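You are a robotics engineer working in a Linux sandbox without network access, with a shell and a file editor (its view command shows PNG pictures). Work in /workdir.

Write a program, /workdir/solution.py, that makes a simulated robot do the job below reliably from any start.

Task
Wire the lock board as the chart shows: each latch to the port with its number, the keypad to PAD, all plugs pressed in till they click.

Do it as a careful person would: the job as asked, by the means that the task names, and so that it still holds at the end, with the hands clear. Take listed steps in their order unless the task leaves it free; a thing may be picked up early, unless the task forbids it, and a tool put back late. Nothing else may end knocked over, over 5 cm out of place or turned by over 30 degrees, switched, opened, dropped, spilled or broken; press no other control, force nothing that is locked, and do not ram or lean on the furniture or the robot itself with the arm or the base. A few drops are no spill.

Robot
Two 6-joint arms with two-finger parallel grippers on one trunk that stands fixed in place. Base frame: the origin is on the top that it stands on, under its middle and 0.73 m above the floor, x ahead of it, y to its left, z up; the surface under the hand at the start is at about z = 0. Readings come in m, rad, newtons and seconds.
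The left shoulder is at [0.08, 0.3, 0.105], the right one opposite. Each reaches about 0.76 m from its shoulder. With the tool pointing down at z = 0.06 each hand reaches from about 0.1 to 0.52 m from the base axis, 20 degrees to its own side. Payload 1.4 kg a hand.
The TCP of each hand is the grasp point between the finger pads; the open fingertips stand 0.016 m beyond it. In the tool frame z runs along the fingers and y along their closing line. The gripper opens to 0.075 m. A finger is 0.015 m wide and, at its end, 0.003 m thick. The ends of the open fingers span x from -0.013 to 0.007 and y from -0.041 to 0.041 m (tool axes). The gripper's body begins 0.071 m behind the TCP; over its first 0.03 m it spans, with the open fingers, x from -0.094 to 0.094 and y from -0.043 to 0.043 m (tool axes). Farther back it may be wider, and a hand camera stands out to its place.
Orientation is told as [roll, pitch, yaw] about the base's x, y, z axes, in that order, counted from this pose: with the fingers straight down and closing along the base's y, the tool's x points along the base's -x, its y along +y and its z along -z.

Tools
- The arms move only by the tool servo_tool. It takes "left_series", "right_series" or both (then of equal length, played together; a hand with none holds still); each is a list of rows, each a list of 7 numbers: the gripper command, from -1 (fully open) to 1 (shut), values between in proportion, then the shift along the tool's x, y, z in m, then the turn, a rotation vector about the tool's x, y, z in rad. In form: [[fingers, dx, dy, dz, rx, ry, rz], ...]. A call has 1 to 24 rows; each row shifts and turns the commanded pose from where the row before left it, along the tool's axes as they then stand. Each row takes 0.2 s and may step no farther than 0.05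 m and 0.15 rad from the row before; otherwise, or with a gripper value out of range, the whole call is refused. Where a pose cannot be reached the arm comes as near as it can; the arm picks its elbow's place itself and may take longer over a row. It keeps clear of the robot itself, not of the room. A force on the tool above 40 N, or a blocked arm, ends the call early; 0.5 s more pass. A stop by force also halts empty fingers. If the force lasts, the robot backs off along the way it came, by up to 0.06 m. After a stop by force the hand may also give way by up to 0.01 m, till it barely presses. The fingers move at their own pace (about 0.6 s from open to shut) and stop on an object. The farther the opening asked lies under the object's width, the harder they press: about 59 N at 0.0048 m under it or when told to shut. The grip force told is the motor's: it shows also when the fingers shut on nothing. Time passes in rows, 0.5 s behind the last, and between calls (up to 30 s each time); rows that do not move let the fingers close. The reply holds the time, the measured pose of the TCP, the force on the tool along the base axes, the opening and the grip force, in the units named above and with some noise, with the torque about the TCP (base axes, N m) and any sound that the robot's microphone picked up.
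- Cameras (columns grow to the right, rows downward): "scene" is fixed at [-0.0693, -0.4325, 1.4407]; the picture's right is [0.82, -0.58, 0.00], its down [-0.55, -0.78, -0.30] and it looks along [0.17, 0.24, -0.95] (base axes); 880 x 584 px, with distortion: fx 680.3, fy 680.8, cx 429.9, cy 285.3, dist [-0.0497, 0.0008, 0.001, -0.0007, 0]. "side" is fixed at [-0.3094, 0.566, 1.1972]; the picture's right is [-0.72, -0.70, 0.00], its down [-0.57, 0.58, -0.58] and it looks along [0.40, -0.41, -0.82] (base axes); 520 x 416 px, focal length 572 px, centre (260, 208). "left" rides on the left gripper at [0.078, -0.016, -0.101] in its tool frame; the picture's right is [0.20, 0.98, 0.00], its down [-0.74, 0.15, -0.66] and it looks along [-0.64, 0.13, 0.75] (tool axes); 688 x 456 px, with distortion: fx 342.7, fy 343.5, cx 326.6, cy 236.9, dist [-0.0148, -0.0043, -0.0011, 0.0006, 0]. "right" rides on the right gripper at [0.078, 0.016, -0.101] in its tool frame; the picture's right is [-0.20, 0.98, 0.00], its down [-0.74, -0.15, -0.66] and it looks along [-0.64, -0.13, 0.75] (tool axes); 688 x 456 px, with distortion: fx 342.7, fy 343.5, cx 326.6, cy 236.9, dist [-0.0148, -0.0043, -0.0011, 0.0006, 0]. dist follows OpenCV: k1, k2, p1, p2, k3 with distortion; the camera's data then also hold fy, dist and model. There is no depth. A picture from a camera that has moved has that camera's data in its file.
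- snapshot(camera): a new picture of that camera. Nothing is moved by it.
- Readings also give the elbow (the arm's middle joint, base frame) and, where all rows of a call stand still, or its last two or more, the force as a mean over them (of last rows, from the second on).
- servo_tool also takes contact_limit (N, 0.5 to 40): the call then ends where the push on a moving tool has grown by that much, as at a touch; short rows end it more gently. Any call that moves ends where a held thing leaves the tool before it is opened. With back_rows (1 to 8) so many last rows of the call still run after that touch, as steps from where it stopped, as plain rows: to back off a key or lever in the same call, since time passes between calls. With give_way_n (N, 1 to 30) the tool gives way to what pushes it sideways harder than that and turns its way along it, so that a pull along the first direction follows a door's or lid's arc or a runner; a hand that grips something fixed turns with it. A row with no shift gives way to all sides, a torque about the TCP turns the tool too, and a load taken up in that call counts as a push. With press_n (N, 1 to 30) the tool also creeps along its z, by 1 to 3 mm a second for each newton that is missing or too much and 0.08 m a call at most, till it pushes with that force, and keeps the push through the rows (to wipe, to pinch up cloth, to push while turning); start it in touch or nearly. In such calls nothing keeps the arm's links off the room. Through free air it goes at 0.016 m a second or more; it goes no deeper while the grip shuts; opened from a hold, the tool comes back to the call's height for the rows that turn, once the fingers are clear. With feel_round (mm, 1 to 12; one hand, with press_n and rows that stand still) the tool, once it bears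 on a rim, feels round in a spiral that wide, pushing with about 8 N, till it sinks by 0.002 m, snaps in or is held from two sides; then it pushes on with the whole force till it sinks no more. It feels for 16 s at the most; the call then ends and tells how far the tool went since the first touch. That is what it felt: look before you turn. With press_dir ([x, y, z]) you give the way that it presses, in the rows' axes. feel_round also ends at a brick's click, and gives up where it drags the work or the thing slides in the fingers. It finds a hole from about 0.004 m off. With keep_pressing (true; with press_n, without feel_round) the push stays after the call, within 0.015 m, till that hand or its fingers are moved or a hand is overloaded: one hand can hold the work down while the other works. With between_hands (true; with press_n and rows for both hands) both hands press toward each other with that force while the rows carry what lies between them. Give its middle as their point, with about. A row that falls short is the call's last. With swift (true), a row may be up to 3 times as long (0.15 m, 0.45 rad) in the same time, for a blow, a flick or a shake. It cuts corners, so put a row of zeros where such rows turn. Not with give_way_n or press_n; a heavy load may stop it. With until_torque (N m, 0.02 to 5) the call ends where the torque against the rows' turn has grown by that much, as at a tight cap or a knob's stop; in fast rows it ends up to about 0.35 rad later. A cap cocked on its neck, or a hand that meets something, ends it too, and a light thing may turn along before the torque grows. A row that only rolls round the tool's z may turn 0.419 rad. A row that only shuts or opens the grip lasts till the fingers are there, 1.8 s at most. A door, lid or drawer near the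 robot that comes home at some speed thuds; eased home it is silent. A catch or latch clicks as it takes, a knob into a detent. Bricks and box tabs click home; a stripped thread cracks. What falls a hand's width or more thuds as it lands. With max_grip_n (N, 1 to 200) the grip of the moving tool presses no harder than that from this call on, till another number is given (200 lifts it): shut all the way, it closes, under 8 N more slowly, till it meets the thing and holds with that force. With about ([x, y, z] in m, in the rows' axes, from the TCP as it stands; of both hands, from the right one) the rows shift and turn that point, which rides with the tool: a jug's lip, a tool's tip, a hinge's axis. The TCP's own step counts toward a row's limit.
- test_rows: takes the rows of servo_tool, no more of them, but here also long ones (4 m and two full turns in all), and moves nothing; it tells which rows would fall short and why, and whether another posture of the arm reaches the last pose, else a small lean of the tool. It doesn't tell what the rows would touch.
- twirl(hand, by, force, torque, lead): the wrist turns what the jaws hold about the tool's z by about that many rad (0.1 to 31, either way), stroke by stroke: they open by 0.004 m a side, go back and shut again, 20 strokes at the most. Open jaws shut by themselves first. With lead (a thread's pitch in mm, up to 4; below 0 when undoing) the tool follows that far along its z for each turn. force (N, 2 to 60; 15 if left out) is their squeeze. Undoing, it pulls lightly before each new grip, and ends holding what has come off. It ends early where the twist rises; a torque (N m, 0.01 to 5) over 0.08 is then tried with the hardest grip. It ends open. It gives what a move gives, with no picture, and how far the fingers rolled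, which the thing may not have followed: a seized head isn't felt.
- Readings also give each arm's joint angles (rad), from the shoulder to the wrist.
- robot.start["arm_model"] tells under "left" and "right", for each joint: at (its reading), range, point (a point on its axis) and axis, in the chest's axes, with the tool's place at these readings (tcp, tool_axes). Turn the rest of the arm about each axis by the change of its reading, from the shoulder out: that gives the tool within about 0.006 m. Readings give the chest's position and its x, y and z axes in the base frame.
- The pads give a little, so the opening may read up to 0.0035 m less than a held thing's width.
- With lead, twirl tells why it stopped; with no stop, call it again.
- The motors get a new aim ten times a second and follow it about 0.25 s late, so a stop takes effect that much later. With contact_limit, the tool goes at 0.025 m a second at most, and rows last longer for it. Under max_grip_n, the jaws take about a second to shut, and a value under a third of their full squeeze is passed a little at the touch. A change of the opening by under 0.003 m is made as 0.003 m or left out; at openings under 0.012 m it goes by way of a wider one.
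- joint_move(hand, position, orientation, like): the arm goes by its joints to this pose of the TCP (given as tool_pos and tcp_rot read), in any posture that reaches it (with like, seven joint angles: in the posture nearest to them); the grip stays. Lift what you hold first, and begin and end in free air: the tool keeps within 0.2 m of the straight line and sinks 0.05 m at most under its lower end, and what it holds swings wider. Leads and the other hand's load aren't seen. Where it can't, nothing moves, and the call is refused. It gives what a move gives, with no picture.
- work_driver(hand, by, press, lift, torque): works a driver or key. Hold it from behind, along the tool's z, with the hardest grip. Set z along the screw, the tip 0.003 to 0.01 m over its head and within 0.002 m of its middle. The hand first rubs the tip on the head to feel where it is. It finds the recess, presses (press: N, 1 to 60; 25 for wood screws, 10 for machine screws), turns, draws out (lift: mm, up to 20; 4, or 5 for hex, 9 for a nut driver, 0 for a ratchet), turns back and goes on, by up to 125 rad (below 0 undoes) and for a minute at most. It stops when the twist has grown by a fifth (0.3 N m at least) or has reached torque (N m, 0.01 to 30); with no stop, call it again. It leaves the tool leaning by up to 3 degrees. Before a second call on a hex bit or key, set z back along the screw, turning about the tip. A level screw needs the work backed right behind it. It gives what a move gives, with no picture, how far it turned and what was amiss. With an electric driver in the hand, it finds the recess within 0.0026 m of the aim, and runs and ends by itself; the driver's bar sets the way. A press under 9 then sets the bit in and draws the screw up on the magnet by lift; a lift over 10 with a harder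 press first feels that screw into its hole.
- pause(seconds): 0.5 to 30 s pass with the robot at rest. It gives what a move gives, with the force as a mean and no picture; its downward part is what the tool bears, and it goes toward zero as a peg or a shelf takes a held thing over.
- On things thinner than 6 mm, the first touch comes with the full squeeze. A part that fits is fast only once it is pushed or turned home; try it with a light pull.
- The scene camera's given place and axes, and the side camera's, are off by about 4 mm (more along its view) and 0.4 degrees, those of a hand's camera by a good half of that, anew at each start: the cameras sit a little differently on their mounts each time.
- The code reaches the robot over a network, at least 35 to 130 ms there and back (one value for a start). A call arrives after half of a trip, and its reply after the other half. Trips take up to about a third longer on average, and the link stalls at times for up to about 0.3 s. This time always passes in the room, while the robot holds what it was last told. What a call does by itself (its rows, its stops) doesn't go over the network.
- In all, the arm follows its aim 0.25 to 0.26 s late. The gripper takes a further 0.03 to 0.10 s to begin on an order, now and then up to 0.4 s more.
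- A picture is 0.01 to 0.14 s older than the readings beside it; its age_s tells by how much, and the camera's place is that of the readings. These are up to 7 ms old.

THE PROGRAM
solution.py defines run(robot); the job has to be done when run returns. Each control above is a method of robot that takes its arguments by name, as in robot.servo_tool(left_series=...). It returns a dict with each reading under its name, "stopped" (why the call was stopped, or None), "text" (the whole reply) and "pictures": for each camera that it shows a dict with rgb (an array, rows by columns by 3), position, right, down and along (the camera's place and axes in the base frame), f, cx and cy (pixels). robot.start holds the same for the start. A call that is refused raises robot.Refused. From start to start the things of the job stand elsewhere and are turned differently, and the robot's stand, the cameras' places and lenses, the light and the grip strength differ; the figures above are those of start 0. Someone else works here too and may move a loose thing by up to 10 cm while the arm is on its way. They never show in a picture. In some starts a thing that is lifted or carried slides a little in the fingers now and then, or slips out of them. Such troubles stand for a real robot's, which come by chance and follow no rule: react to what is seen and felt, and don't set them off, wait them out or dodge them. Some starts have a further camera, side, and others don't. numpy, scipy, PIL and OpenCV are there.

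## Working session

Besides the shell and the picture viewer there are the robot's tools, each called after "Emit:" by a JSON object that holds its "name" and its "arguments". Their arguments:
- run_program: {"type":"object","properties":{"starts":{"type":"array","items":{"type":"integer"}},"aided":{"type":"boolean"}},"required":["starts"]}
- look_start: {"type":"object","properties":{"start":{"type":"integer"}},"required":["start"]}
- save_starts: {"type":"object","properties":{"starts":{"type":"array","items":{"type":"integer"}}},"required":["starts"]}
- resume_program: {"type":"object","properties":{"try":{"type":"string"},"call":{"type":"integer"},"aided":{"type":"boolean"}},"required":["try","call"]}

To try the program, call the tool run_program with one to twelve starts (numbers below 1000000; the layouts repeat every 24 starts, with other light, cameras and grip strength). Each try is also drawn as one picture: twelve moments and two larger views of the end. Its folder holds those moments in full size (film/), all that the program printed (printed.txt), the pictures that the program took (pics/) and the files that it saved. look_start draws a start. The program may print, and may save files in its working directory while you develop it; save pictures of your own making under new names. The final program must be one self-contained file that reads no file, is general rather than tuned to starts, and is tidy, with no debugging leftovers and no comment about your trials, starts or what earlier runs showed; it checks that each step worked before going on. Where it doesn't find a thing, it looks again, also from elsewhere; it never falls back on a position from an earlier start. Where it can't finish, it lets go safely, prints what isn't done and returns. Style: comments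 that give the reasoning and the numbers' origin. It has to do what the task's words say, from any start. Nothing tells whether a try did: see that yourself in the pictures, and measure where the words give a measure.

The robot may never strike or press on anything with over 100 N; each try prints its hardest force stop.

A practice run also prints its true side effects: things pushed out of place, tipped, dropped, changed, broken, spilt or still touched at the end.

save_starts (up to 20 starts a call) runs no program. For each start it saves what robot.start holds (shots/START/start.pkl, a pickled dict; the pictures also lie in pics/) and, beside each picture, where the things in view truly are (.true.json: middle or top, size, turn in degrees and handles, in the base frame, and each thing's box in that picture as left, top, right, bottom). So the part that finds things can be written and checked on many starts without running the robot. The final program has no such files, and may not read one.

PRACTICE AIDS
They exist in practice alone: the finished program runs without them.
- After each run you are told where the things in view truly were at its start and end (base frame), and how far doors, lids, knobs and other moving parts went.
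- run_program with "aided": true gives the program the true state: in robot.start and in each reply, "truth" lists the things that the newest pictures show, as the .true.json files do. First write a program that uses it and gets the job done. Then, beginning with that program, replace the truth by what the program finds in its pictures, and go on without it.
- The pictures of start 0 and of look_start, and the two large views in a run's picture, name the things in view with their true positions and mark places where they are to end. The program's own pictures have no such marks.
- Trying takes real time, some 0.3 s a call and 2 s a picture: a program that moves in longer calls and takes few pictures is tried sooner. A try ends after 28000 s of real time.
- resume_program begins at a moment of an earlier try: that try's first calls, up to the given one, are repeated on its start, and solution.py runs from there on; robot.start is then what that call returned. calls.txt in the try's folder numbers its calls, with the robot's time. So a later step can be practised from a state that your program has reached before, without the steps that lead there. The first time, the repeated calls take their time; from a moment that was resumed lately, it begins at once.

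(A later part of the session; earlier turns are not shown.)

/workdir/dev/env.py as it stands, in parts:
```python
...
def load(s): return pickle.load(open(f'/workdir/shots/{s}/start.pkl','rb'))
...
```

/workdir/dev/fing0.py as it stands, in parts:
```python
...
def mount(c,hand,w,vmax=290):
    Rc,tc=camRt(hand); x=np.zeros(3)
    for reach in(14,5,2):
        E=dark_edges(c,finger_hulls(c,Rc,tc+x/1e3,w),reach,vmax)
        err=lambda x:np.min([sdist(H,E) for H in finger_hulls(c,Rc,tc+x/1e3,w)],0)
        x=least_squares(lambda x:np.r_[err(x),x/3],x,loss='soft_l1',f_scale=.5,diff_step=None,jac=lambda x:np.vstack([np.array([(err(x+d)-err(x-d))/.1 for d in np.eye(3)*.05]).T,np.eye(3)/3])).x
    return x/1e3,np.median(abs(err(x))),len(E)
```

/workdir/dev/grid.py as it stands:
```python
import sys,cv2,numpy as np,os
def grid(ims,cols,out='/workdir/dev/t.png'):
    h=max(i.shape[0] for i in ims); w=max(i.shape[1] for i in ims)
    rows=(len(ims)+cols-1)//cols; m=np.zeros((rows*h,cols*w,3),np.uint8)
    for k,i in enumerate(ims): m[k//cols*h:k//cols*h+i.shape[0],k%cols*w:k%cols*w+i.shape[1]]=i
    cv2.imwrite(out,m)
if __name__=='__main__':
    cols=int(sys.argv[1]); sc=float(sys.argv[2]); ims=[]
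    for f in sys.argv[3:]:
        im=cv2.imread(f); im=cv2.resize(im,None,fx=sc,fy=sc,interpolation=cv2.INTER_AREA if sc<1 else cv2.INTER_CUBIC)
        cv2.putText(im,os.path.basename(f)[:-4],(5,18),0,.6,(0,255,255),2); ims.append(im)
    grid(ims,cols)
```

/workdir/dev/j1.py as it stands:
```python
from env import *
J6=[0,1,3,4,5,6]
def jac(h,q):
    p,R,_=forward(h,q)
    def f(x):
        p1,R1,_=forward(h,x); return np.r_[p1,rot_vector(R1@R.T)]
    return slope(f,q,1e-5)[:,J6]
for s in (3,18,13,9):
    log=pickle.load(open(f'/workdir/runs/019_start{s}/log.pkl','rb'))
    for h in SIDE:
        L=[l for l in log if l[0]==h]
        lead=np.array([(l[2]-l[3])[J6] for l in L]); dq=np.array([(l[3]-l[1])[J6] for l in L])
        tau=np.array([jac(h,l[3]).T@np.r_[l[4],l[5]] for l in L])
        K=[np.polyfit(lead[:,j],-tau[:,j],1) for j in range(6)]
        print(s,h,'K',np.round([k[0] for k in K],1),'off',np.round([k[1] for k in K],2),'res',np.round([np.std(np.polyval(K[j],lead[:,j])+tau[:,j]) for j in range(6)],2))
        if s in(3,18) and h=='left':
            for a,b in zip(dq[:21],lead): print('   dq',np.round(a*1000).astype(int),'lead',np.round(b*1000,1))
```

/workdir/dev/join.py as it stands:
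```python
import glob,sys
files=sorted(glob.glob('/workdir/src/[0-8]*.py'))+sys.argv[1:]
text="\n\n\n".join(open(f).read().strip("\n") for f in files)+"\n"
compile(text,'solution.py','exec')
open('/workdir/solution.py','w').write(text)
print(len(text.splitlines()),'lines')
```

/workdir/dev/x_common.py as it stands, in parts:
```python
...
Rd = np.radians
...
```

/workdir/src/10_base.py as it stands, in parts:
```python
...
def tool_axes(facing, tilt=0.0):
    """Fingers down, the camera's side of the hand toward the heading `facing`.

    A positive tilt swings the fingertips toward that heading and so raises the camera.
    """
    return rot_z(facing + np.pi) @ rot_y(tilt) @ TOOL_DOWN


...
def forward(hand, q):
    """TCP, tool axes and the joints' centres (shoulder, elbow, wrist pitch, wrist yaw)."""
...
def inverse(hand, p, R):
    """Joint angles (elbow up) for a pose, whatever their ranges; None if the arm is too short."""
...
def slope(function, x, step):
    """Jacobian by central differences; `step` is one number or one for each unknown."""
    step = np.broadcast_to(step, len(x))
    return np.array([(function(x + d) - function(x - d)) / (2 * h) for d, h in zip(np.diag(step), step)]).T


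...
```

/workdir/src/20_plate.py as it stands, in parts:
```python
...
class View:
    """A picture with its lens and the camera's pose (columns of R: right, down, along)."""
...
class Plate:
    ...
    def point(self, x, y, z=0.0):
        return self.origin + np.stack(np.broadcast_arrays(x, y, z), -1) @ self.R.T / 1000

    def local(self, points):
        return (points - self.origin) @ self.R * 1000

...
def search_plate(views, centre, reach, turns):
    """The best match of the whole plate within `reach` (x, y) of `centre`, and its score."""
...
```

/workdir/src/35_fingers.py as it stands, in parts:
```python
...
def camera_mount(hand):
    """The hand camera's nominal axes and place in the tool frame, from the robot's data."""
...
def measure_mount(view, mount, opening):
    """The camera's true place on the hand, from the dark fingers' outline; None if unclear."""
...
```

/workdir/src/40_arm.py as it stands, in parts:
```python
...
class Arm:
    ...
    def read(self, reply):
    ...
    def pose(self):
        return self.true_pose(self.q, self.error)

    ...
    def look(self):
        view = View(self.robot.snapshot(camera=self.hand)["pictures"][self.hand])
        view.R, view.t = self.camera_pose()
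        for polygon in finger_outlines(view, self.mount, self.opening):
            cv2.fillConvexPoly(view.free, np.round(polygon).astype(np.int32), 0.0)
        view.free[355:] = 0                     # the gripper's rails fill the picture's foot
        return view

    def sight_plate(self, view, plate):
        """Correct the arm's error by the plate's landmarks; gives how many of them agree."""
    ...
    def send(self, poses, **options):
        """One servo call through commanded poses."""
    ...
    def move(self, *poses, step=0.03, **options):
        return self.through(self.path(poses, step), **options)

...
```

```bash
cd /workdir; cat > dev/x10.py <<'E'
def run(robot):
    plate, sc = search_plate([View(p) for k, p in robot.start["pictures"].items() if k in ("scene", "side")], (0.4, 0.1), (0.1, 0.25), [0.0])
    h = "left"; arm = Arm(robot, h)
    m = measure_mount(View(robot.start["pictures"][h]), camera_mount(h), arm.opening)
    arm.mount = arm.mount[0], m
    arm.move((plate.point(-80, 60, 90), tool_axes(Rd(170), 0)))
    print(arm.sight_plate(arm.look(), plate))
    arm.grip = 1.0
    log = []; rng = np.random.default_rng(1)
    for (x, y, f, t) in ((-70, 50, 170, -15), (-150, 100, -120, -10), (-20, 100, 130, -30)):
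        R = tool_axes(Rd(f), Rd(t)); z = 0 if y < 70 else -15
        arm.move((plate.point(x, y, 50), R))
        print(arm.sight_plate(arm.look(), plate))
        arm.move((plate.point(x, y, z + 24), R))
        for zz in (18, 15, 12, 9):
            arm.move((plate.point(x, y, z + zz), R)); print(zz + z, (plate.local(arm.pose[0] + arm.pose[1] @ [0, 0, 0.0142])).round(1), arm.force)
        q = arm.q.copy(); tip = np.array([0, 0, 0.014])
        def at(x):
            p, R, _ = forward(h, x); return p + R @ tip
        J = slope(at, q, 1e-4)
        K = np.array([80, 80, 1e9, 80, 20, 20, 20.])
        for k in range(9):
            F = np.array([0, 0, -[5, 10, 15, 20, 20, 15, 20, 10, 20][k]]) + (rng.normal(0, 2.5, 3) * [1, 1, 0] if k > 3 else 0)
            r = arm.send([forward(h, q + J.T @ F / K)[:2]] * 3)
            log.append((h, q, inverse(h, *arm.command), arm.q.copy(), arm.force.copy(), np.array(r[h + "_wrist_torque"]), r["time_s"]))
            print(F.round(1), arm.force, ((at(arm.q) - at(q)) * 1000).round(1), ((arm.q - q) * 1000).round(), r["stopped"])
        arm.move((plate.point(x, y, 50), R))
    pickle.dump(log, open("log.pkl", "wb"))
E
python3 dev/join.py dev/x_common.py dev/x10.py
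```

```text
1007 lines
```

Emit:
{"name": "run_program", "arguments": {"starts": [3,9]}}

```text
start 3: the program crashed; ended at 52 s after 50 calls; force stops 0; side effects: none; picture: runs/020_start3/film.png
truly, at the start (base frame, m): red lead middle [0.133, 0.545, 0.003]; red plug middle [0.128, 0.448, 0.007], turned 11.0 degrees; red plug middle [0.175, 0.457, 0.007], turned 11.0 degrees; red lead middle [0.142, -0.084, 0.003]; red plug middle [0.17, 0.009, 0.007], turned 177.0 degrees; red plug middle [0.122, 0.011, 0.007], turned 177.0 degrees; red lead middle [0.26, 0.66, 0.003]; red plug middle [0.284, 0.566, 0.007], turned 28.0 degrees; red plug middle [0.326, 0.589, 0.007], turned 28.0 degrees; red lead middle [0.284, -0.144, 0.004]; red plug middle [0.348, -0.071, 0.007], turned 153.0 degrees; red plug middle [0.305, -0.049, 0.007], turned 153.0 degrees; red lead middle [0.488, 0.667, 0.003]; red plug middle [0.439, 0.584, 0.007], turned -16.0 degrees; red plug middle [0.485, 0.57, 0.007], turned -16.0 degrees; red lead middle [0.444, -0.126, 0.003]
truly, at the end (base frame, m): red lead middle [0.133, 0.545, 0.003]; red plug middle [0.128, 0.448, 0.007], turned 11.0 degrees; red plug middle [0.175, 0.457, 0.007], turned 11.0 degrees; red lead middle [0.142, -0.084, 0.003]; red plug middle [0.17, 0.009, 0.007], turned 177.0 degrees; red plug middle [0.122, 0.011, 0.007], turned 177.0 degrees; red lead middle [0.26, 0.66, 0.003]; red plug middle [0.284, 0.566, 0.007], turned 28.0 degrees; red plug middle [0.326, 0.589, 0.007], turned 28.0 degrees; red lead middle [0.284, -0.144, 0.004]; red plug middle [0.348, -0.071, 0.007], turned 153.0 degrees; red plug middle [0.305, -0.049, 0.007], turned 153.0 degrees; red lead middle [0.488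, 0.667, 0.003]; red plug middle [0.439, 0.584, 0.007], turned -16.0 degrees; red plug middle [0.485, 0.57, 0.007], turned -16.0 degrees; red lead middle [0.444, -0.126, 0.003]
.] None
[ -1.8  -0.4 -20. ] [-0.5  1.  20.3] [-2.2 -1.3 -2.1] [5. 5. 0. 2. 3. 1. 0.] None
8
3 [-149.   101.3  -10.4] [-0.4  0.4  1.9]
0 [-149.5  101.5  -14.2] [-1.1 -2.   2.1]
-3 [-149.4  101.3  -14.3] [0.7 0.5 6.5]
-6 [-149.4  101.4  -14.5] [-2.2  0.2  9.2]
[ 0  0 -5] [1.7 0.3 5.2] [-0.2 -0.1  0.4] [ 0. -2.  0. -0.  2.  0.  2.] None
[  0   0 -10] [2.9 0.5 8.9] [-0.6  0.2  0.1] [-1. -1.  0.  0.  2.  2.  1.] None
[  0   0 -15] [ 0.7  0.3 14.2] [-1.1  0.4 -0.5] [-2.  1.  0.  1.  2.  2.  0.] None
[  0   0 -20] [ 0.9  0.9 18.9] [-1.5  0.6 -0.8] [-4.  1.  0.  3.  1.  2. -0.] None
[  1.5   0.1 -20. ] [ 0.5  1.7 18.2] [-1.   0.1 -0.8] [-1.  2.  0.  2.  1.  2.  2.] None
[ -2.   -0.6 -15. ] [ 1.   0.3 14.9] [-2.   0.7 -0.6] [-5. -0.  0.  3.  3.  2. -0.] None
[ -0.7   3.2 -20. ] [-0.3 -1.2 17. ] [-1.7  1.8 -0.9] [-8.  1.  0.  3. -1.  3. -2.] None
[ -6.8  -4.7 -10. ] [ 3.3  3.4 13.5] [-3.5 -1.  -0.8] [-1. -0.  0.  3.  9. -1. -2.] None
[ -1.1   0.5 -20. ] [ 0.9 -0.3 18.2] [-2.   1.1 -1.2] [-6.  1.  0.  4. -0.  2. -1.] None
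25
3 [-14.   94.2 -10.5] [2.1 1.4 1.3]
0 [-14.8  94.8 -12.2] [0.2 0.5 4.3]
-3 [-14.4  94.1 -12.1] [0.5 1.5 7.1]
-6 [-14.6  95.8 -12.5] [0.2 0.6 8.4]
[ 0  0 -5] [-0.2 -0.8  4.9] [-0.4  0.1  0. ] [-1. -1.  0.  1. -0. -1.  1.] None
[  0   0 -10] [-1.1 -0.5  9.1] [-0.8  0.4 -1. ] [-2.  1.  0.  3. -1.  0.  1.] None
[  0   0 -15] [ 0.1  0.5 14.2] [-1.5  0.3 -1.6] [-1.  1.  0.  5. -1.  2.  2.] None
[  0   0 -20] [ 0.4  1.3 20.5] [-2.2  0.7 -2.5] [-4.  2.  0.  7. -3.  1.  1.] None
[  5.3  -2.8 -20. ] [-5.   1.2 17.5] [-0.5 -1.7 -2. ] [ 1.  3.  0.  5. -5. -6. -2.] None
[  5.1   1.6 -15. ] [-5.  -1.8 12.7] [-0.6  1.  -1.3] [-4.  1.  0.  4. -5. -0. -0.] None
Traceback (most recent call last):
  File "solution.py", line 1003, in run
    r = arm.send([forward(h, q + J.T @ F / K)[:2]] * 3)
  File "solution.py", line 856, in send
    reply = self.read(self.robot.servo_tool(**{self.hand + "_series": rows}, **options))
                      ~~~~~~~~~~~~~~~~~~~~~^^^^^^^^^^^^^^^^^^^^^^^^^^^^^^^^^^^^^^^^^^^^
Refused: row 1 steps farther than a row can; nothing moved

start 9: the program crashed; ended at 55 s after 50 calls; force stops 0; side effects: none; picture: runs/020_start9/film.png
truly, at the start (base frame, m): red lead middle [0.132, 0.527, 0.003]; red plug middle [0.094, 0.438, 0.007], turned -9.0 degrees; red plug middle [0.142, 0.43, 0.007], turned -9.0 degrees; red lead middle [0.142, -0.039, 0.003]; red plug middle [0.174, 0.052, 0.007], turned 175.0 degrees; red plug middle [0.126, 0.056, 0.007], turned 175.0 degrees; red lead middle [0.317, 0.68, 0.003]; red plug middle [0.295, 0.585, 0.007], turned 1.0 degrees; red plug middle [0.343, 0.586, 0.007], turned 1.0 degrees; red lead middle [0.35, -0.159, 0.003]; red plug middle [0.363, -0.063, 0.007], turned -173.0 degrees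; red plug middle [0.315, -0.069, 0.007], turned -173.0 degrees; red lead middle [0.514, 0.647, 0.003]; red plug middle [0.473, 0.56, 0.007], turned -11.0 degrees; red plug middle [0.52, 0.551, 0.007], turned -11.0 degrees; red lead middle [0.433, -0.115, 0.003]
truly, at the end (base frame, m): red lead middle [0.132, 0.527, 0.003]; red plug middle [0.094, 0.438, 0.007], turned -9.0 degrees; red plug middle [0.142, 0.43, 0.007], turned -9.0 degrees; red lead middle [0.142, -0.039, 0.003]; red plug middle [0.174, 0.052, 0.007], turned 175.0 degrees; red plug middle [0.126, 0.056, 0.007], turned 175.0 degrees; red lead middle [0.317, 0.68, 0.003]; red plug middle [0.295, 0.585, 0.007], turned 1.0 degrees; red plug middle [0.343, 0.586, 0.007], turned 1.0 degrees; red lead middle [0.35, -0.159, 0.003]; red plug middle [0.363, -0.063, 0.007], turned -173.0 degrees; red plug middle [0.315, -0.069, 0.007], turned -173.0 degrees; red lead middle [0.514, 0.647, 0.003]; red plug middle [0.473, 0.56, 0.007], turned -11.0 degrees; red plug middle [0.52, 0.551, 0.007], turned -11.0 degrees; red lead middle [0.433, -0.115, 0.003]
e
[ -1.8  -0.4 -20. ] [ 2.2  0.8 19.2] [-1.6 -0.2 -1.1] [3. 2. 0. 3. 2. 4. 2.] None
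8
3 [-150.   101.1  -11.4] [-1.  -0.7  2.7]
0 [-150.7  102.1  -14. ] [-1.5 -1.8  3.5]
-3 [-150.4  101.8  -14.1] [1.9 1.  8.8]
-6 [-150.2  100.7  -14.1] [-2.3  0.2 11.1]
[ 0  0 -5] [0.  0.2 6.7] [-0.4  1.2  0.1] [-6. -0.  0. -0.  0. -1. -5.] None
[  0   0 -10] [ 2.2  1.7 11.2] [-0.5  1.  -0.1] [-3. -1.  0.  1. -1.  2. -4.] None
[  0   0 -15] [ 0.6  1.3 14.6] [-0.7  1.  -0.3] [-2.  0.  0.  1. -0.  4. -2.] None
[  0   0 -20] [ 0.4 -0.2 17.8] [-1.   1.  -0.4] [-3.  1.  0.  1.  0.  3. -4.] None
[  1.5   0.1 -20. ] [-3.1  0.  18.8] [-0.8  1.  -0.4] [-2. -0.  0.  2. -1.  4. -3.] None
[ -2.   -0.6 -15. ] [ 3.3  2.  15.5] [-1.5  1.  -0.2] [-4. -1.  0.  1.  2.  3. -3.] None
[ -0.7   3.2 -20. ] [ 1.  -4.  18.3] [-1.4  2.4 -0.5] [-8.  0.  0.  2. -1.  5. -5.] None
[ -6.8  -4.7 -10. ] [ 5.2  5.5 14.3] [-3.2 -1.  -0.4] [-1. -4.  0.  5.  7. -1. -3.] None
[ -1.1   0.5 -20. ] [ 0.4 -0.5 20.5] [-1.3  1.1 -0.7] [-3. -3.  0.  5. -3.  4. -3.] None
23
3 [-15.7  93.9 -11.3] [-3.7 -1.2  0.1]
0 [-15.1  94.3 -10.8] [3.6 2.7 0.6]
-3 [-15.4  95.5 -11.3] [1.8 1.4 7.7]
-6 [-15.4  94.4 -11.6] [-0.7  0.6  9.5]
[ 0  0 -5] [3.9 0.8 5.5] [-0.4  1.   0.1] [-3. -1.  0.  1. -0.  0. -1.] None
[  0   0 -10] [ 0.5  0.5 11. ] [-1.   1.4 -0.7] [-5. -1.  0.  4. -2.  1. -1.] None
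[  0   0 -15] [ 1.1  0.6 16.2] [-1.3  1.1 -1.2] [-3. -0.  0.  5. -2.  3. -1.] None
[  0   0 -20] [-0.4  0.2 20.8] [-1.8  2.  -1.7] [-5.  1.  0.  5. -1.  5. -1.] None
[  5.3  -2.8 -20. ] [-6.2  2.5 19.4] [-0.6 -0.5 -1.1] [ 0. -1.  0.  7. -6. -2. -2.] None
[  5.1   1.6 -15. ] [-3.1 -1.4 13.5] [-0.4  1.3 -0.5] [-2. -3.  0.  6. -6.  4. -2.] None
Traceback (most recent call last):
  File "solution.py", line 1003, in run
    r = arm.send([forward(h, q + J.T @ F / K)[:2]] * 3)
  File "solution.py", line 856, in send
    reply = self.read(self.robot.servo_tool(**{self.hand + "_series": rows}, **options))
                      ~~~~~~~~~~~~~~~~~~~~~^^^^^^^^^^^^^^^^^^^^^^^^^^^^^^^^^^^^^^^^^^^^
Refused: row 1 steps farther than a row can; nothing moved
```

```bash
cd /workdir/dev; cat > j2.py <<'E'
from env import *
exec(open('j1.py').read().split('for s in')[0])
for s in (3,9):
    L=pickle.load(open(f'/workdir/runs/020_start{s}/log.pkl','rb')); h='left'
    lead=np.array([(l[2]-l[3])[J6] for l in L]); tau=np.array([jac(h,l[3]).T@np.r_[l[4],l[5]] for l in L])
    K=-(lead*tau).sum(0)/(lead*lead).sum(0)
    print(s,K.round(1),np.std(tau+K*lead,0).round(2),np.abs(lead).max(0))
E
python3 j2.py; head -30 ../runs/020_start3/printed.txt
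```

```text
20
21
18 [-66.5  49.5   2.8] [-0.7 -0.4  1. ]
15 [-65.1  48.7   2. ] [ 2.6  1.1 -0.6]
12 [-65.5  49.3   1.2] [ 0.8 -0.3  7. ]
9 [-65.5  49.2   0.9] [-1.  0.  9.]
[ 0  0 -5] [0.4 1.1 5.7] [-0.2 -0.9  0.3] [ 5.  0.  0. -2.  3.  3.  1.] None
[  0   0 -10] [0.8 0.3 7.6] [-0.9  0.  -0.3] [ 0.  1.  0. -0.  3.  1.  0.] None
[  0   0 -15] [ 1.  -0.6 13.9] [-1.2 -0.5 -0.8] [ 2.  0.  0.  3.  1.  1. -0.] None
[  0   0 -20] [ 0.7  0.  18.3] [-1.4 -0.9 -1.3] [ 4.  1.  0.  4. -0.  1. -1.] None
[  0.9   2.1 -20. ] [-1.6 -1.7 18.1] [-1.3  1.3 -1.5] [-2.  2.  0.  3. -1.  4. -0.] None
[ -3.3   2.3 -15. ] [ 3.3 -1.1 17. ] [-2.5  1.2 -1.2] [-1. -2.  0.  6.  2.  4. -1.] None
[ -1.3   1.5 -20. ] [ 1.4  0.5 19. ] [-1.7  0.7 -1.6] [0. 2. 0. 4. 0. 5. 0.] None
[  0.7   0.1 -10. ] [-1.7  0.5  9.7] [-0.5 -0.9 -0.3] [ 4. -2.  0.  3. -1.  1. -0.] None
[ -1.8  -0.4 -20. ] [-0.5  1.  20.3] [-2.2 -1.3 -2.1] [5. 5. 0. 2. 3. 1. 0.] None
8
3 [-149.   101.3  -10.4] [-0.4  0.4  1.9]
0 [-149.5  101.5  -14.2] [-1.1 -2.   2.1]
-3 [-149.4  101.3  -14.3] [0.7 0.5 6.5]
-6 [-149.4  101.4  -14.5] [-2.2  0.2  9.2]
[ 0  0 -5] [1.7 0.3 5.2] [-0.2 -0.1  0.4] [ 0. -2.  0. -0.  2.  0.  2.] None
[  0   0 -10] [2.9 0.5 8.9] [-0.6  0.2  0.1] [-1. -1.  0.  0.  2.  2.  1.] None
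[  0   0 -15] [ 0.7  0.3 14.2] [-1.1  0.4 -0.5] [-2.  1.  0.  1.  2.  2.  0.] None
[  0   0 -20] [ 0.9  0.9 18.9] [-1.5  0.6 -0.8] [-4.  1.  0.  3.  1.  2. -0.] None
[  1.5   0.1 -20. ] [ 0.5  1.7 18.2] [-1.   0.1 -0.8] [-1.  2.  0.  2.  1.  2.  2.] None
[ -2.   -0.6 -15. ] [ 1.   0.3 14.9] [-2.   0.7 -0.6] [-5. -0.  0.  3.  3.  2. -0.] None
[ -0.7   3.2 -20. ] [-0.3 -1.2 17. ] [-1.7  1.8 -0.9] [-8.  1.  0.  3. -1.  3. -2.] None
[ -6.8  -4.7 -10. ] [ 3.3  3.4 13.5] [-3.5 -1.  -0.8] [-1. -0.  0.  3.  9. -1. -2.] None
[ -1.1   0.5 -20. ] [ 0.9 -0.3 18.2] [-2.   1.1 -1.2] [-6.  1.  0.  4. -0.  2. -1.] None
25Traceback (most recent call last):
  File "/workdir/dev/j2.py", line 4, in <module>
    L=pickle.load(open(f'/workdir/runs/020_start{s}/log.pkl','rb')); h='left'
                  ~~~~^^^^^^^^^^^^^^^^^^^^^^^^^^^^^^^^^^^^^^^^^^^^
FileNotFoundError: [Errno 2] No such file or directory: '/workdir/runs/020_start3/log.pkl'
```

```bash
cd /workdir; ls; ls src dev; wc -l src/*; cat src/10_base.py src/20_plate.py
```

```text
dev
pics
runs
shots
solution.py
src
start0
dev:
cam0.py
e1.py
e2.py
env.py
fing0.py
fitdig.py
frame.pkl
grid.py
h1.py
h2.py
h3.py
h4.py
h5.py
h6.py
j1.py
j2.py
join.py
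kin.py
lib0.py
m0.png
m1.png
m2.png
m3.png
mont.py
mont2.py
mos.png
o1.py
o2.py
o3.py
o4.py
o5.py
o6.py
o7.py
o_a.png
o_b.png
o_c.png
old_30_plug.py
orth.py
orth2.py
orth3.py
plate.png
plate0.py
plug0.py
sfm.pkl
sfm.py
stack.py
t.png
t1.png
t1.py
t2.py
t3.py
t4.py
t5.py
x1.py
x10.py
x2.py
x3.py
x4.py
x5.py
x6.py
x7.py
x8.py
x9.py
x_common.py
z.py

src:
10_base.py
20_plate.py
30_plug.py
35_fingers.py
40_arm.py
  127 src/10_base.py
  284 src/20_plate.py
  245 src/30_plug.py
   58 src/35_fingers.py
  202 src/40_arm.py
  916 total
import cv2
import numpy as np
from scipy.ndimage import map_coordinates
from scipy.optimize import least_squares
from scipy.spatial.transform import Rotation

# ---------------------------------------------------------------------------
# Rotations and the arms' kinematics
# ---------------------------------------------------------------------------

UP = np.array([0.0, 0.0, 1.0])
TOOL_DOWN = np.diag([-1.0, 1.0, -1.0])    # tool axes at roll = pitch = yaw = 0
SIDE = {"left": 1, "right": -1}

# Joint ranges and link sizes are those of robot.start["arm_model"]; the third joint is a dummy.
Q_LOW = np.array([-2.583, -1.536, -1.0, 0.035, -1.536, 0.035, -2.059])
Q_HIGH = np.array([3.019, 2.059, 1.0, 3.054, 1.536, 3.107, 2.059])
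UPPER_ARM = 0.264
FOREARM = np.array([0.245, 0.0, 0.06])
WRIST_DROP = 0.074                        # from the wrist's pitch axis to its yaw axis
WRIST_TO_TCP = np.array([0.044, 0.0, 0.1663])


def rot_x(a):
    c, s = np.cos(a), np.sin(a)
    return np.array([[1, 0, 0], [0, c, -s], [0, s, c]])


def rot_y(a):
    c, s = np.cos(a), np.sin(a)
    return np.array([[c, 0, s], [0, 1, 0], [-s, 0, c]])


def rot_z(a):
    c, s = np.cos(a), np.sin(a)
    return np.array([[c, -s, 0], [s, c, 0], [0, 0, 1]])


def rot(vector):
    return cv2.Rodrigues(np.array(vector, float))[0]


def rot_vector(R):
    return Rotation.from_matrix(R).as_rotvec()


def norm(v):
    return float(np.linalg.norm(v))


def wrap(angle):
    return (angle + np.pi) % (2 * np.pi) - np.pi


def heading(angle):
    return np.array([np.cos(angle), np.sin(angle), 0.0])


def tool_axes(facing, tilt=0.0):
    """Fingers down, the camera's side of the hand toward the heading `facing`.

    A positive tilt swings the fingertips toward that heading and so raises the camera.
    """
    return rot_z(facing + np.pi) @ rot_y(tilt) @ TOOL_DOWN


def facing_of(R):
    return np.arctan2(R[0, 1], -R[1, 1])


def arm_base(hand):
    return np.array([0.06, 0.3 * SIDE[hand], 0.105])


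def forward(hand, q):
    """TCP, tool axes and the joints' centres (shoulder, elbow, wrist pitch, wrist yaw)."""
    s = SIDE[hand]
    turn = rot_z(-s * q[0])
    fore = q[1] + q[3] - np.pi / 2
    wrist = turn @ rot_y(fore + q[4] - np.pi / 2)
    shoulder = arm_base(hand) + 0.02 * turn[:, 0]
    elbow = shoulder + turn @ rot_y(q[1])[:, 2] * UPPER_ARM
    pitch = elbow + turn @ rot_y(fore) @ FOREARM
    yaw = pitch - WRIST_DROP * wrist[:, 2]
    R = wrist @ rot_x(s * (q[5] - np.pi / 2)) @ rot_z(s * q[6]) @ TOOL_DOWN
    return yaw + R @ WRIST_TO_TCP, R, (shoulder, elbow, pitch, yaw)


def inverse(hand, p, R):
    """Joint angles (elbow up) for a pose, whatever their ranges; None if the arm is too short."""
    s = SIDE[hand]
    w = p - R @ WRIST_TO_TCP - arm_base(hand)
    azimuth = np.arctan2(w[1], w[0])
    M = rot_z(-azimuth) @ R @ TOOL_DOWN
    pitch = np.arctan2(M[0, 2], M[2, 2])
    u = np.hypot(w[0], w[1]) + WRIST_DROP * np.sin(pitch) - 0.02
    v = w[2] + WRIST_DROP * np.cos(pitch)
    a, b, d = UPPER_ARM, norm(FOREARM), np.hypot(u, v)
    if not 0.05 < d < a + b - 0.001:
        return None
    q1 = np.arctan2(u, v) - np.arccos((a * a + d * d - b * b) / (2 * a * d))
    q3 = np.pi - np.arccos((a * a + b * b - d * d) / (2 * a * b)) + np.arctan2(FOREARM[2], FOREARM[0])
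    return np.array([-s * azimuth, q1, 0.0, q3, pitch + np.pi - q1 - q3,
                     np.pi / 2 - s * np.arcsin(M[1, 2]), s * np.arctan2(M[1, 0], M[1, 1])])


def joint_margin(q):
    return -1.0 if q is None else float(np.minimum(q - Q_LOW, Q_HIGH - q).min())


def slope(function, x, step):
    """Jacobian by central differences; `step` is one number or one for each unknown."""
    step = np.broadcast_to(step, len(x))
    return np.array([(function(x + d) - function(x - d)) / (2 * h) for d, h in zip(np.diag(step), step)]).T


def robust_fit(misfit, x0, spread, scale, start=None, rounds=6):
    """Gauss-Newton fit of x, a priori x0 +- spread, in which misfits beyond `scale` fade out."""
    x = np.array(x0 if start is None else start, float)
    spread = np.asarray(spread, float)
    for _ in range(rounds):
        e, J = misfit(x), slope(misfit, x, spread * 0.02) * spread
        w = 1 / (scale ** 2 + e ** 2)
        x += spread * np.linalg.solve(J.T @ (J * w[:, None]) + np.eye(len(x)), -J.T @ (w * e) - (x - x0) / spread)
    return x


# ---------------------------------------------------------------------------
# Pictures
# ---------------------------------------------------------------------------

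class View:
    """A picture with its lens and the camera's pose (columns of R: right, down, along)."""

    def __init__(self, picture):
        self.rgb = np.ascontiguousarray(picture["rgb"])
        self.f = picture["f"]
        self.K = np.array([[self.f, 0, picture["cx"]], [0, picture.get("fy", self.f), picture["cy"]], [0, 0, 1.0]])
        self.dist = np.array(picture.get("dist", np.zeros(5)), float)
        u, _, vt = np.linalg.svd(np.array([picture[k] for k in ("right", "down", "along")]).T)
        self.R, self.t = u @ vt, np.array(picture["position"], float)
        self.free = np.ones(self.rgb.shape[:2], np.float32)     # 0 where the hand hides the room
        self.cues = {}

    def project(self, points, pose=None):
        R, t = pose or (self.R, self.t)
        Q = (np.asarray(points, float) - t) @ R
        z = np.maximum(Q[..., 2], 1e-3)
        x, y = np.clip(Q[..., 0] / z, -1.6, 1.6), np.clip(Q[..., 1] / z, -1.6, 1.6)
        k1, k2, p1, p2, k3 = self.dist
        r = x * x + y * y
        g = 1 + r * (k1 + r * (k2 + r * k3))
        uv = np.stack([self.K[0, 0] * (x * g + 2 * p1 * x * y + p2 * (r + 2 * x * x)) + self.K[0, 2],
                       self.K[1, 1] * (y * g + p1 * (r + 2 * y * y) + 2 * p2 * x * y) + self.K[1, 2]], -1)
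        uv[Q[..., 2] < 1e-3] = -1e3
        return uv

    def rays(self, pixels):
        flat = cv2.undistortPoints(np.array(pixels, float).reshape(-1, 1, 2), self.K, self.dist).reshape(-1, 2)
        return np.c_[flat, np.ones(len(flat))] @ self.R.T

    def sample(self, image, points):
        return cv2.remap(image, self.project(points).astype(np.float32), None, cv2.INTER_LINEAR)

    def free_at(self, pixels):
        return map_coordinates(self.free, [pixels[:, 1], pixels[:, 0]], order=0) > 0.5

    def shows(self, points):
        return self.free_at(self.project(np.reshape(points, (-1, 3))))

    def balanced(self):
        """The picture without its colour cast: bench and plate, which fill most of it, are grey."""
        if "grey" not in self.cues:
            image = cv2.GaussianBlur(self.rgb.astype(np.float32), (0, 0), 0.6)
            some = image[::6, ::6].reshape(-1, 3)
            level = some.mean(1)
            grey = some[(level > 60) & (np.ptp(some, axis=1) < 0.25 * level)]
            if len(grey) > 50:
                image /= np.median(grey / grey.mean(1, keepdims=True), 0)
            self.cues["grey"] = image
        return self.cues["grey"]

    def colour(self, kind):
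        """+1 on red or blue, -1 off it, 0 where the hand hides the room."""
        if kind not in self.cues:
            share = colour_share(cv2.GaussianBlur(self.balanced(), (0, 0), 0.6), kind)
            self.cues[kind] = np.clip((share - 0.25) / 0.1, -1, 1)
        return np.where(self.free > 0, self.cues[kind], np.maximum(self.cues[kind], 0))


def colour_share(rgb, kind):
    """How red or blue a colour is, whatever the light; the last terms cancel yellow and teal."""
    r, g, b = np.moveaxis(rgb, -1, 0)
    if kind == "red":
        return (r - g - np.maximum(g - b - 4, 0)) / (r + 7)
    return 1.6 * (b - g - 0.5 * np.maximum(2 * g - r - b, 0)) / (b + 7)


def hull(pixels):
    return cv2.convexHull(pixels.astype(np.float32), clockwise=False)[:, 0].astype(float)


def outside(polygon, pixels):
    """Distance of pixels outside a convex polygon; negative within."""
    edge = np.roll(polygon, -1, 0) - polygon
    normal = np.c_[edge[:, 1], -edge[:, 0]] / (np.linalg.norm(edge, axis=1)[:, None] + 1e-9)
    return (pixels @ normal.T - (polygon * normal).sum(1)).max(1)


def along_outline(polygon, spacing, corner):
    """Points along a convex polygon, `corner` pixels clear of its corners, with outward normals."""
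    rows = [np.zeros((0, 4))]
    for a, b in zip(polygon, np.roll(polygon, -1, 0)):
        length = norm(b - a)
        d = (b - a) / max(length, 1e-9)
        rows += [np.r_[a + s * d, d[1], -d[0]][None] for s in np.arange(corner, min(length, 400) - corner, spacing)]
    rows = np.vstack(rows)
    return rows[:, :2], rows[:, 2:]


def profiles(image, points, normals, steps, order=1):
    at = points[:, None] + normals[:, None] * steps[:, None]
    return map_coordinates(image, [at[..., 1], at[..., 0]], order=order)


def masked_match(image, mask, template, noise):
    """Normalised correlation over the unmasked pixels; 0 where most of the pattern is hidden."""
    def corr(a, b):
        return cv2.matchTemplate(a, b, cv2.TM_CCORR)

    T, I, ones = template - template.mean(), (image - image.mean()) * mask, np.ones_like(template)
    n, sum_i, sum_t = corr(mask, ones) + 1e-3, corr(I, ones), corr(mask, T)
    var_i = np.maximum(corr(I * I, ones) - sum_i ** 2 / n, 0)
    var_t = np.maximum(corr(mask, T * T) - sum_t ** 2 / n, 0)
    score = (corr(I, T) - sum_i * sum_t / n) / np.sqrt((var_i + n * noise ** 2) * var_t + 1e-3)
    return np.where(var_t > 0.55 * (T * T).sum(), score, 0)


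def peak(score):
    """Row and column of the maximum to a fraction of a pixel, and its height (0 on the rim)."""
    i, j = np.unravel_index(score.argmax(), score.shape)
    if not (0 < i < score.shape[0] - 1 and 0 < j < score.shape[1] - 1):
        return i, j, 0.0

    def vertex(a, b, c):
        return 0.5 * (a - c) / min(a - 2 * b + c, -1e-9)

    return i + vertex(*score[i - 1:i + 2, j]), j + vertex(*score[i, j - 1:j + 2]), score[i, j]


# ---------------------------------------------------------------------------
# The lock board
# ---------------------------------------------------------------------------
# Sizes in mm, measured on the part by photogrammetry. The origin lies midway between ports 2
# and 5, x toward the chart, y to the left. Board, latches and keypad end in one plane, TOP.

TOP = 0.018
PORT = {n: (42 - 42 * ((n - 1) % 3), 28 if n <= 3 else -28) for n in range(1, 7)}
LATCH = {n: (62 - 80 * ((n - 1) // 2), 150 if n % 2 else -150) for n in range(1, 7)}
PAD, KEYPAD = (-82, 0), (-165, -97)
# Boxes as centre x, y and half sizes.
PLATE_BOX = (-48, 0, 155, 225)
BOARD_BOX = (-9, 0, 95, 70)
KEYPAD_BOX = (-164.5, -135, 26.5, 55)
LATCH_BOX = {n: (x, 167 * np.sign(y), 26, 35) for n, (x, y) in LATCH.items()}
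# The print's letters as strokes (right, down) in hundredths of their height.
STROKES = {
    "1": [[-23, -27, 5, -41, 3, 41], [-23, 44, 28, 44]],
    "2": [[-24, -28, -14, -40, 3, -42, 18, -37, 24, -21, 17, -6, -16, 24, -28, 41, 26, 41]],
    "3": [[-24, -30, -12, -40, 3, -42, 19, -35, 23, -21, 9, -1, -3, -1, 10, -1, 25, 18, 20, 35, 1, 42,
           -16, 39, -26, 28]],
    "4": [[17, 45, 15, -44, -33, 22, 31, 25]],
    "5": [[22, -42, -21, -41, -23, -2, 3, -9, 20, -3, 27, 18, 19, 36, 3, 42, -13, 40, -25, 30]],
    "6": [[21, -33, 10, -41, -6, -41, -19, -31, -26, -5, -21, 27, -11, 39, 4, 42, 19, 35, 26, 18, 20, 0,
           7, -7, -17, -2, -22, 12]],
    "7": [[-23, -40, 24, -39, -1, 8, -9, 37]],
    "8": [[-5, -2, -14, -5, -22, -23, -16, -36, 0, -40, 15, -36, 23, -25, 12, -3, -15, 0, -25, 21, -18, 36,
           0, 41, 18, 36, 25, 20, 18, 6, 9, -3]],
    "9": [[-20, 32, -10, 38, 4, 39, 18, 30, 24, 9, 20, -26, 12, -37, -2, -40, -18, -35, -24, -17, -19, 0,
           -7, 7, 15, 3, 23, -12]],
    "0": [[-5, -39, -18, -31, -24, -1, -18, 33, 1, 41, 18, 32, 24, 2, 19, -30, 6, -39, -5, -39]],
    "P": [[-30, 40, -31, -41, 11, -40, 25, -33, 30, -19, 25, -1, 9, 6, -30, 7]],
    "A": [[-36, 41, 1, -46, 36, 42], [-24, 18, 24, 17]],
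    "D": [[-32, 39, -33, -40, 6, -39, 27, -26, 33, 1, 25, 28, 6, 39, -35, 39]],
}
MAP_X, MAP_Y, MAP_STEP = 130.0, 250.0, 0.4      # the drawing's upper left corner and pixel size


def draw_plate():
    """The plate seen from above, and its landmarks as boxes that each hold a distinct pattern."""
    fine = MAP_STEP / 3
    image = np.full((round(360 / fine), round(500 / fine), 3), 125, np.uint8)
    marks = []

    def pixel(x, y):
        return round((MAP_Y - y) / fine) + 1, round((MAP_X - x) / fine) + 1

    def box(x, y, a, b, colour):
        cv2.rectangle(image, pixel(x + a, y + b), pixel(x - a, y - b), colour, -1)

    def disc(x, y, radius, colour):
        cv2.circle(image, pixel(x, y), round(radius / fine), colour, -1)

    def letter(name, x, y, height):
        for s in STROKES[name]:
            line = [pixel(x - v * height / 100, y - u * height / 100) for u, v in zip(s[::2], s[1::2])]
            cv2.polylines(image, [np.array(line)], False, (225,) * 3, round(0.186 * height / fine))

    black = (38,) * 3
    box(*PLATE_BOX, (195,) * 3)
    box(*BOARD_BOX, (40, 115, 58))
    box(*KEYPAD_BOX, (45,) * 3)
    box(71.7, 0, 9.5, 19.6, black)                          # the chip
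    for s in (1, -1):
        box(73, 49 * s, 6, 6.9, (200, 175, 115))            # gold pads
        marks += [(73, 49 * s, 10, 11), (71.7, 12 * s, 12.5, 12)]
    for n in range(1, 7):
        raised = {1: 0.5, 4: 0.75}.get(n, 0.0)              # these two stand a little high
        x, y = PORT[n]
        disc(x, y, 3.9, (140,) * 3)
        disc(x, y, 3.1, black)
        letter(str(n), x + raised, 54 * np.sign(y) + 0.27, 20)
        marks += [(x, y, 7, 7), (x, 54 * np.sign(y), 13, 11)]
        x, y = LATCH[n]
        box(*LATCH_BOX[n], (175,) * 3)
        disc(x, y, 3.1, black)
        box(x, 184 * np.sign(y), 14.7, 11.7, (40, 95, 108))
        letter(str(n), x + raised, 184 * np.sign(y) + 0.2, 24.6)
        marks += [(x, y, 7, 7), (x, 184 * np.sign(y), 17.5, 14.5)]
    for x, y in (PAD, KEYPAD):
        box(x, y, 7.2, 5.3, (150,) * 3)
        box(x, y, 6.4, 4.5, black)
        marks.append((x, y, 10.5, 8.5))
    for name, y in zip("PAD", (-25.2, -34.6, -46.6)):
        letter(name, -82, y, 11.5)
    marks.append((-82, -36, 9, 19))
    for n, name in enumerate("1234567890"):
        x, y = -153.2 - 21.8 * (n // 5), -120.8 - 14.48 * (n % 5)
        box(x, y - 0.3, 8.4, 6.1, (75,) * 3)
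        letter(name, x, y, 9.4 if n < 6 else 10)
        marks.append((x, y, 9.5, 7))
    return cv2.resize(image, None, fx=1 / 3, fy=1 / 3, interpolation=cv2.INTER_AREA), marks


PLATE_MAP, MARKS = draw_plate()
MARK_MAP = cv2.GaussianBlur(PLATE_MAP[..., 1].astype(np.float32), (0, 0), 1.0)


class Plate:
    """Where the plate stands in the base frame."""

    def __init__(self, x, y, yaw):
        self.origin, self.yaw, self.R = np.array([x, y, TOP]), yaw, rot_z(yaw)

    def point(self, x, y, z=0.0):
        return self.origin + np.stack(np.broadcast_arrays(x, y, z), -1) @ self.R.T / 1000

    def local(self, points):
        return (points - self.origin) @ self.R * 1000

    def marks_in(self, view, reach):
        """The landmarks found within `reach` mm of where they are expected: points and pixels."""
        grey = view.rgb[..., 1].astype(np.float32)
        leads = np.maximum(view.colour("red"), view.colour("blue")) > 0.2
        free = view.free * (1 - cv2.dilate(leads.astype(np.float32), np.ones((5, 5))))
        points, pixels = [], []
        for x, y, a, b in MARKS:
            if not view.shows(self.point(x, y))[0]:
                continue
            i, j, a, b, n = (round(v / MAP_STEP) for v in (MAP_X - x, MAP_Y - y, a, b, reach))
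            rows, cols = np.mgrid[i - a - n:i + a + n + 1, j - b - n:j + b + n + 1]
            grid = self.point(MAP_X - rows * MAP_STEP, MAP_Y - cols * MAP_STEP)
            mask = (view.sample(free, grid) > 0.99).astype(np.float32)
            di, dj, score = peak(masked_match(view.sample(grey, grid), mask,
                                              MARK_MAP[i - a:i + a + 1, j - b:j + b + 1], 4.0))
            if score > 0.7:
                points.append(self.point(x, y))
                pixels.append(view.project(self.point(x - (di - n) * MAP_STEP, y - (dj - n) * MAP_STEP)))
        return np.reshape(points, (-1, 3)), np.reshape(pixels, (-1, 2))


def plate_pattern(rgb):
    """Greenness and lightness against the surroundings; both bear shade and exposure."""
    level = np.log(rgb.astype(np.float32) + 12)
    pattern = np.dstack([1.5 * np.maximum(level[..., 1] - level[..., 0] - 0.1, 0), level.mean(2)])
    return pattern - cv2.GaussianBlur(pattern, (0, 0), 6)


def search_plate(views, centre, reach, turns):
    """The best match of the whole plate within `reach` (x, y) of `centre`, and its score."""
    step = 2.0
    small = cv2.resize(PLATE_MAP, None, fx=MAP_STEP / step, fy=MAP_STEP / step, interpolation=cv2.INTER_AREA)
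    template = plate_pattern(small)
    n, m = (round(r * 1000 / step) for r in reach)
    rows, cols = np.mgrid[-n:small.shape[0] + n, -m:small.shape[1] + m]
    edge = (step - MAP_STEP) / 2
    best = None, -1.0
    for yaw in turns:
        guess = Plate(centre[0], centre[1], yaw)
        grid = guess.point(MAP_X - edge - rows * step, MAP_Y - edge - cols * step)
        score = 0
        for view in views:
            seen = cv2.erode((view.sample(view.free, grid) > 0.99).astype(np.float32), np.ones((5, 5)))
            pattern = plate_pattern(view.sample(cv2.GaussianBlur(view.balanced(), (0, 0), 0.8), grid))
            score = score + cv2.matchTemplate(pattern * seen[..., None], template, cv2.TM_CCORR_NORMED)
        i, j, top = peak(score / len(views))
        if top > best[1]:
            best = Plate(*guess.point((n - i) * step, (m - j) * step)[:2], yaw), top
    return best
```

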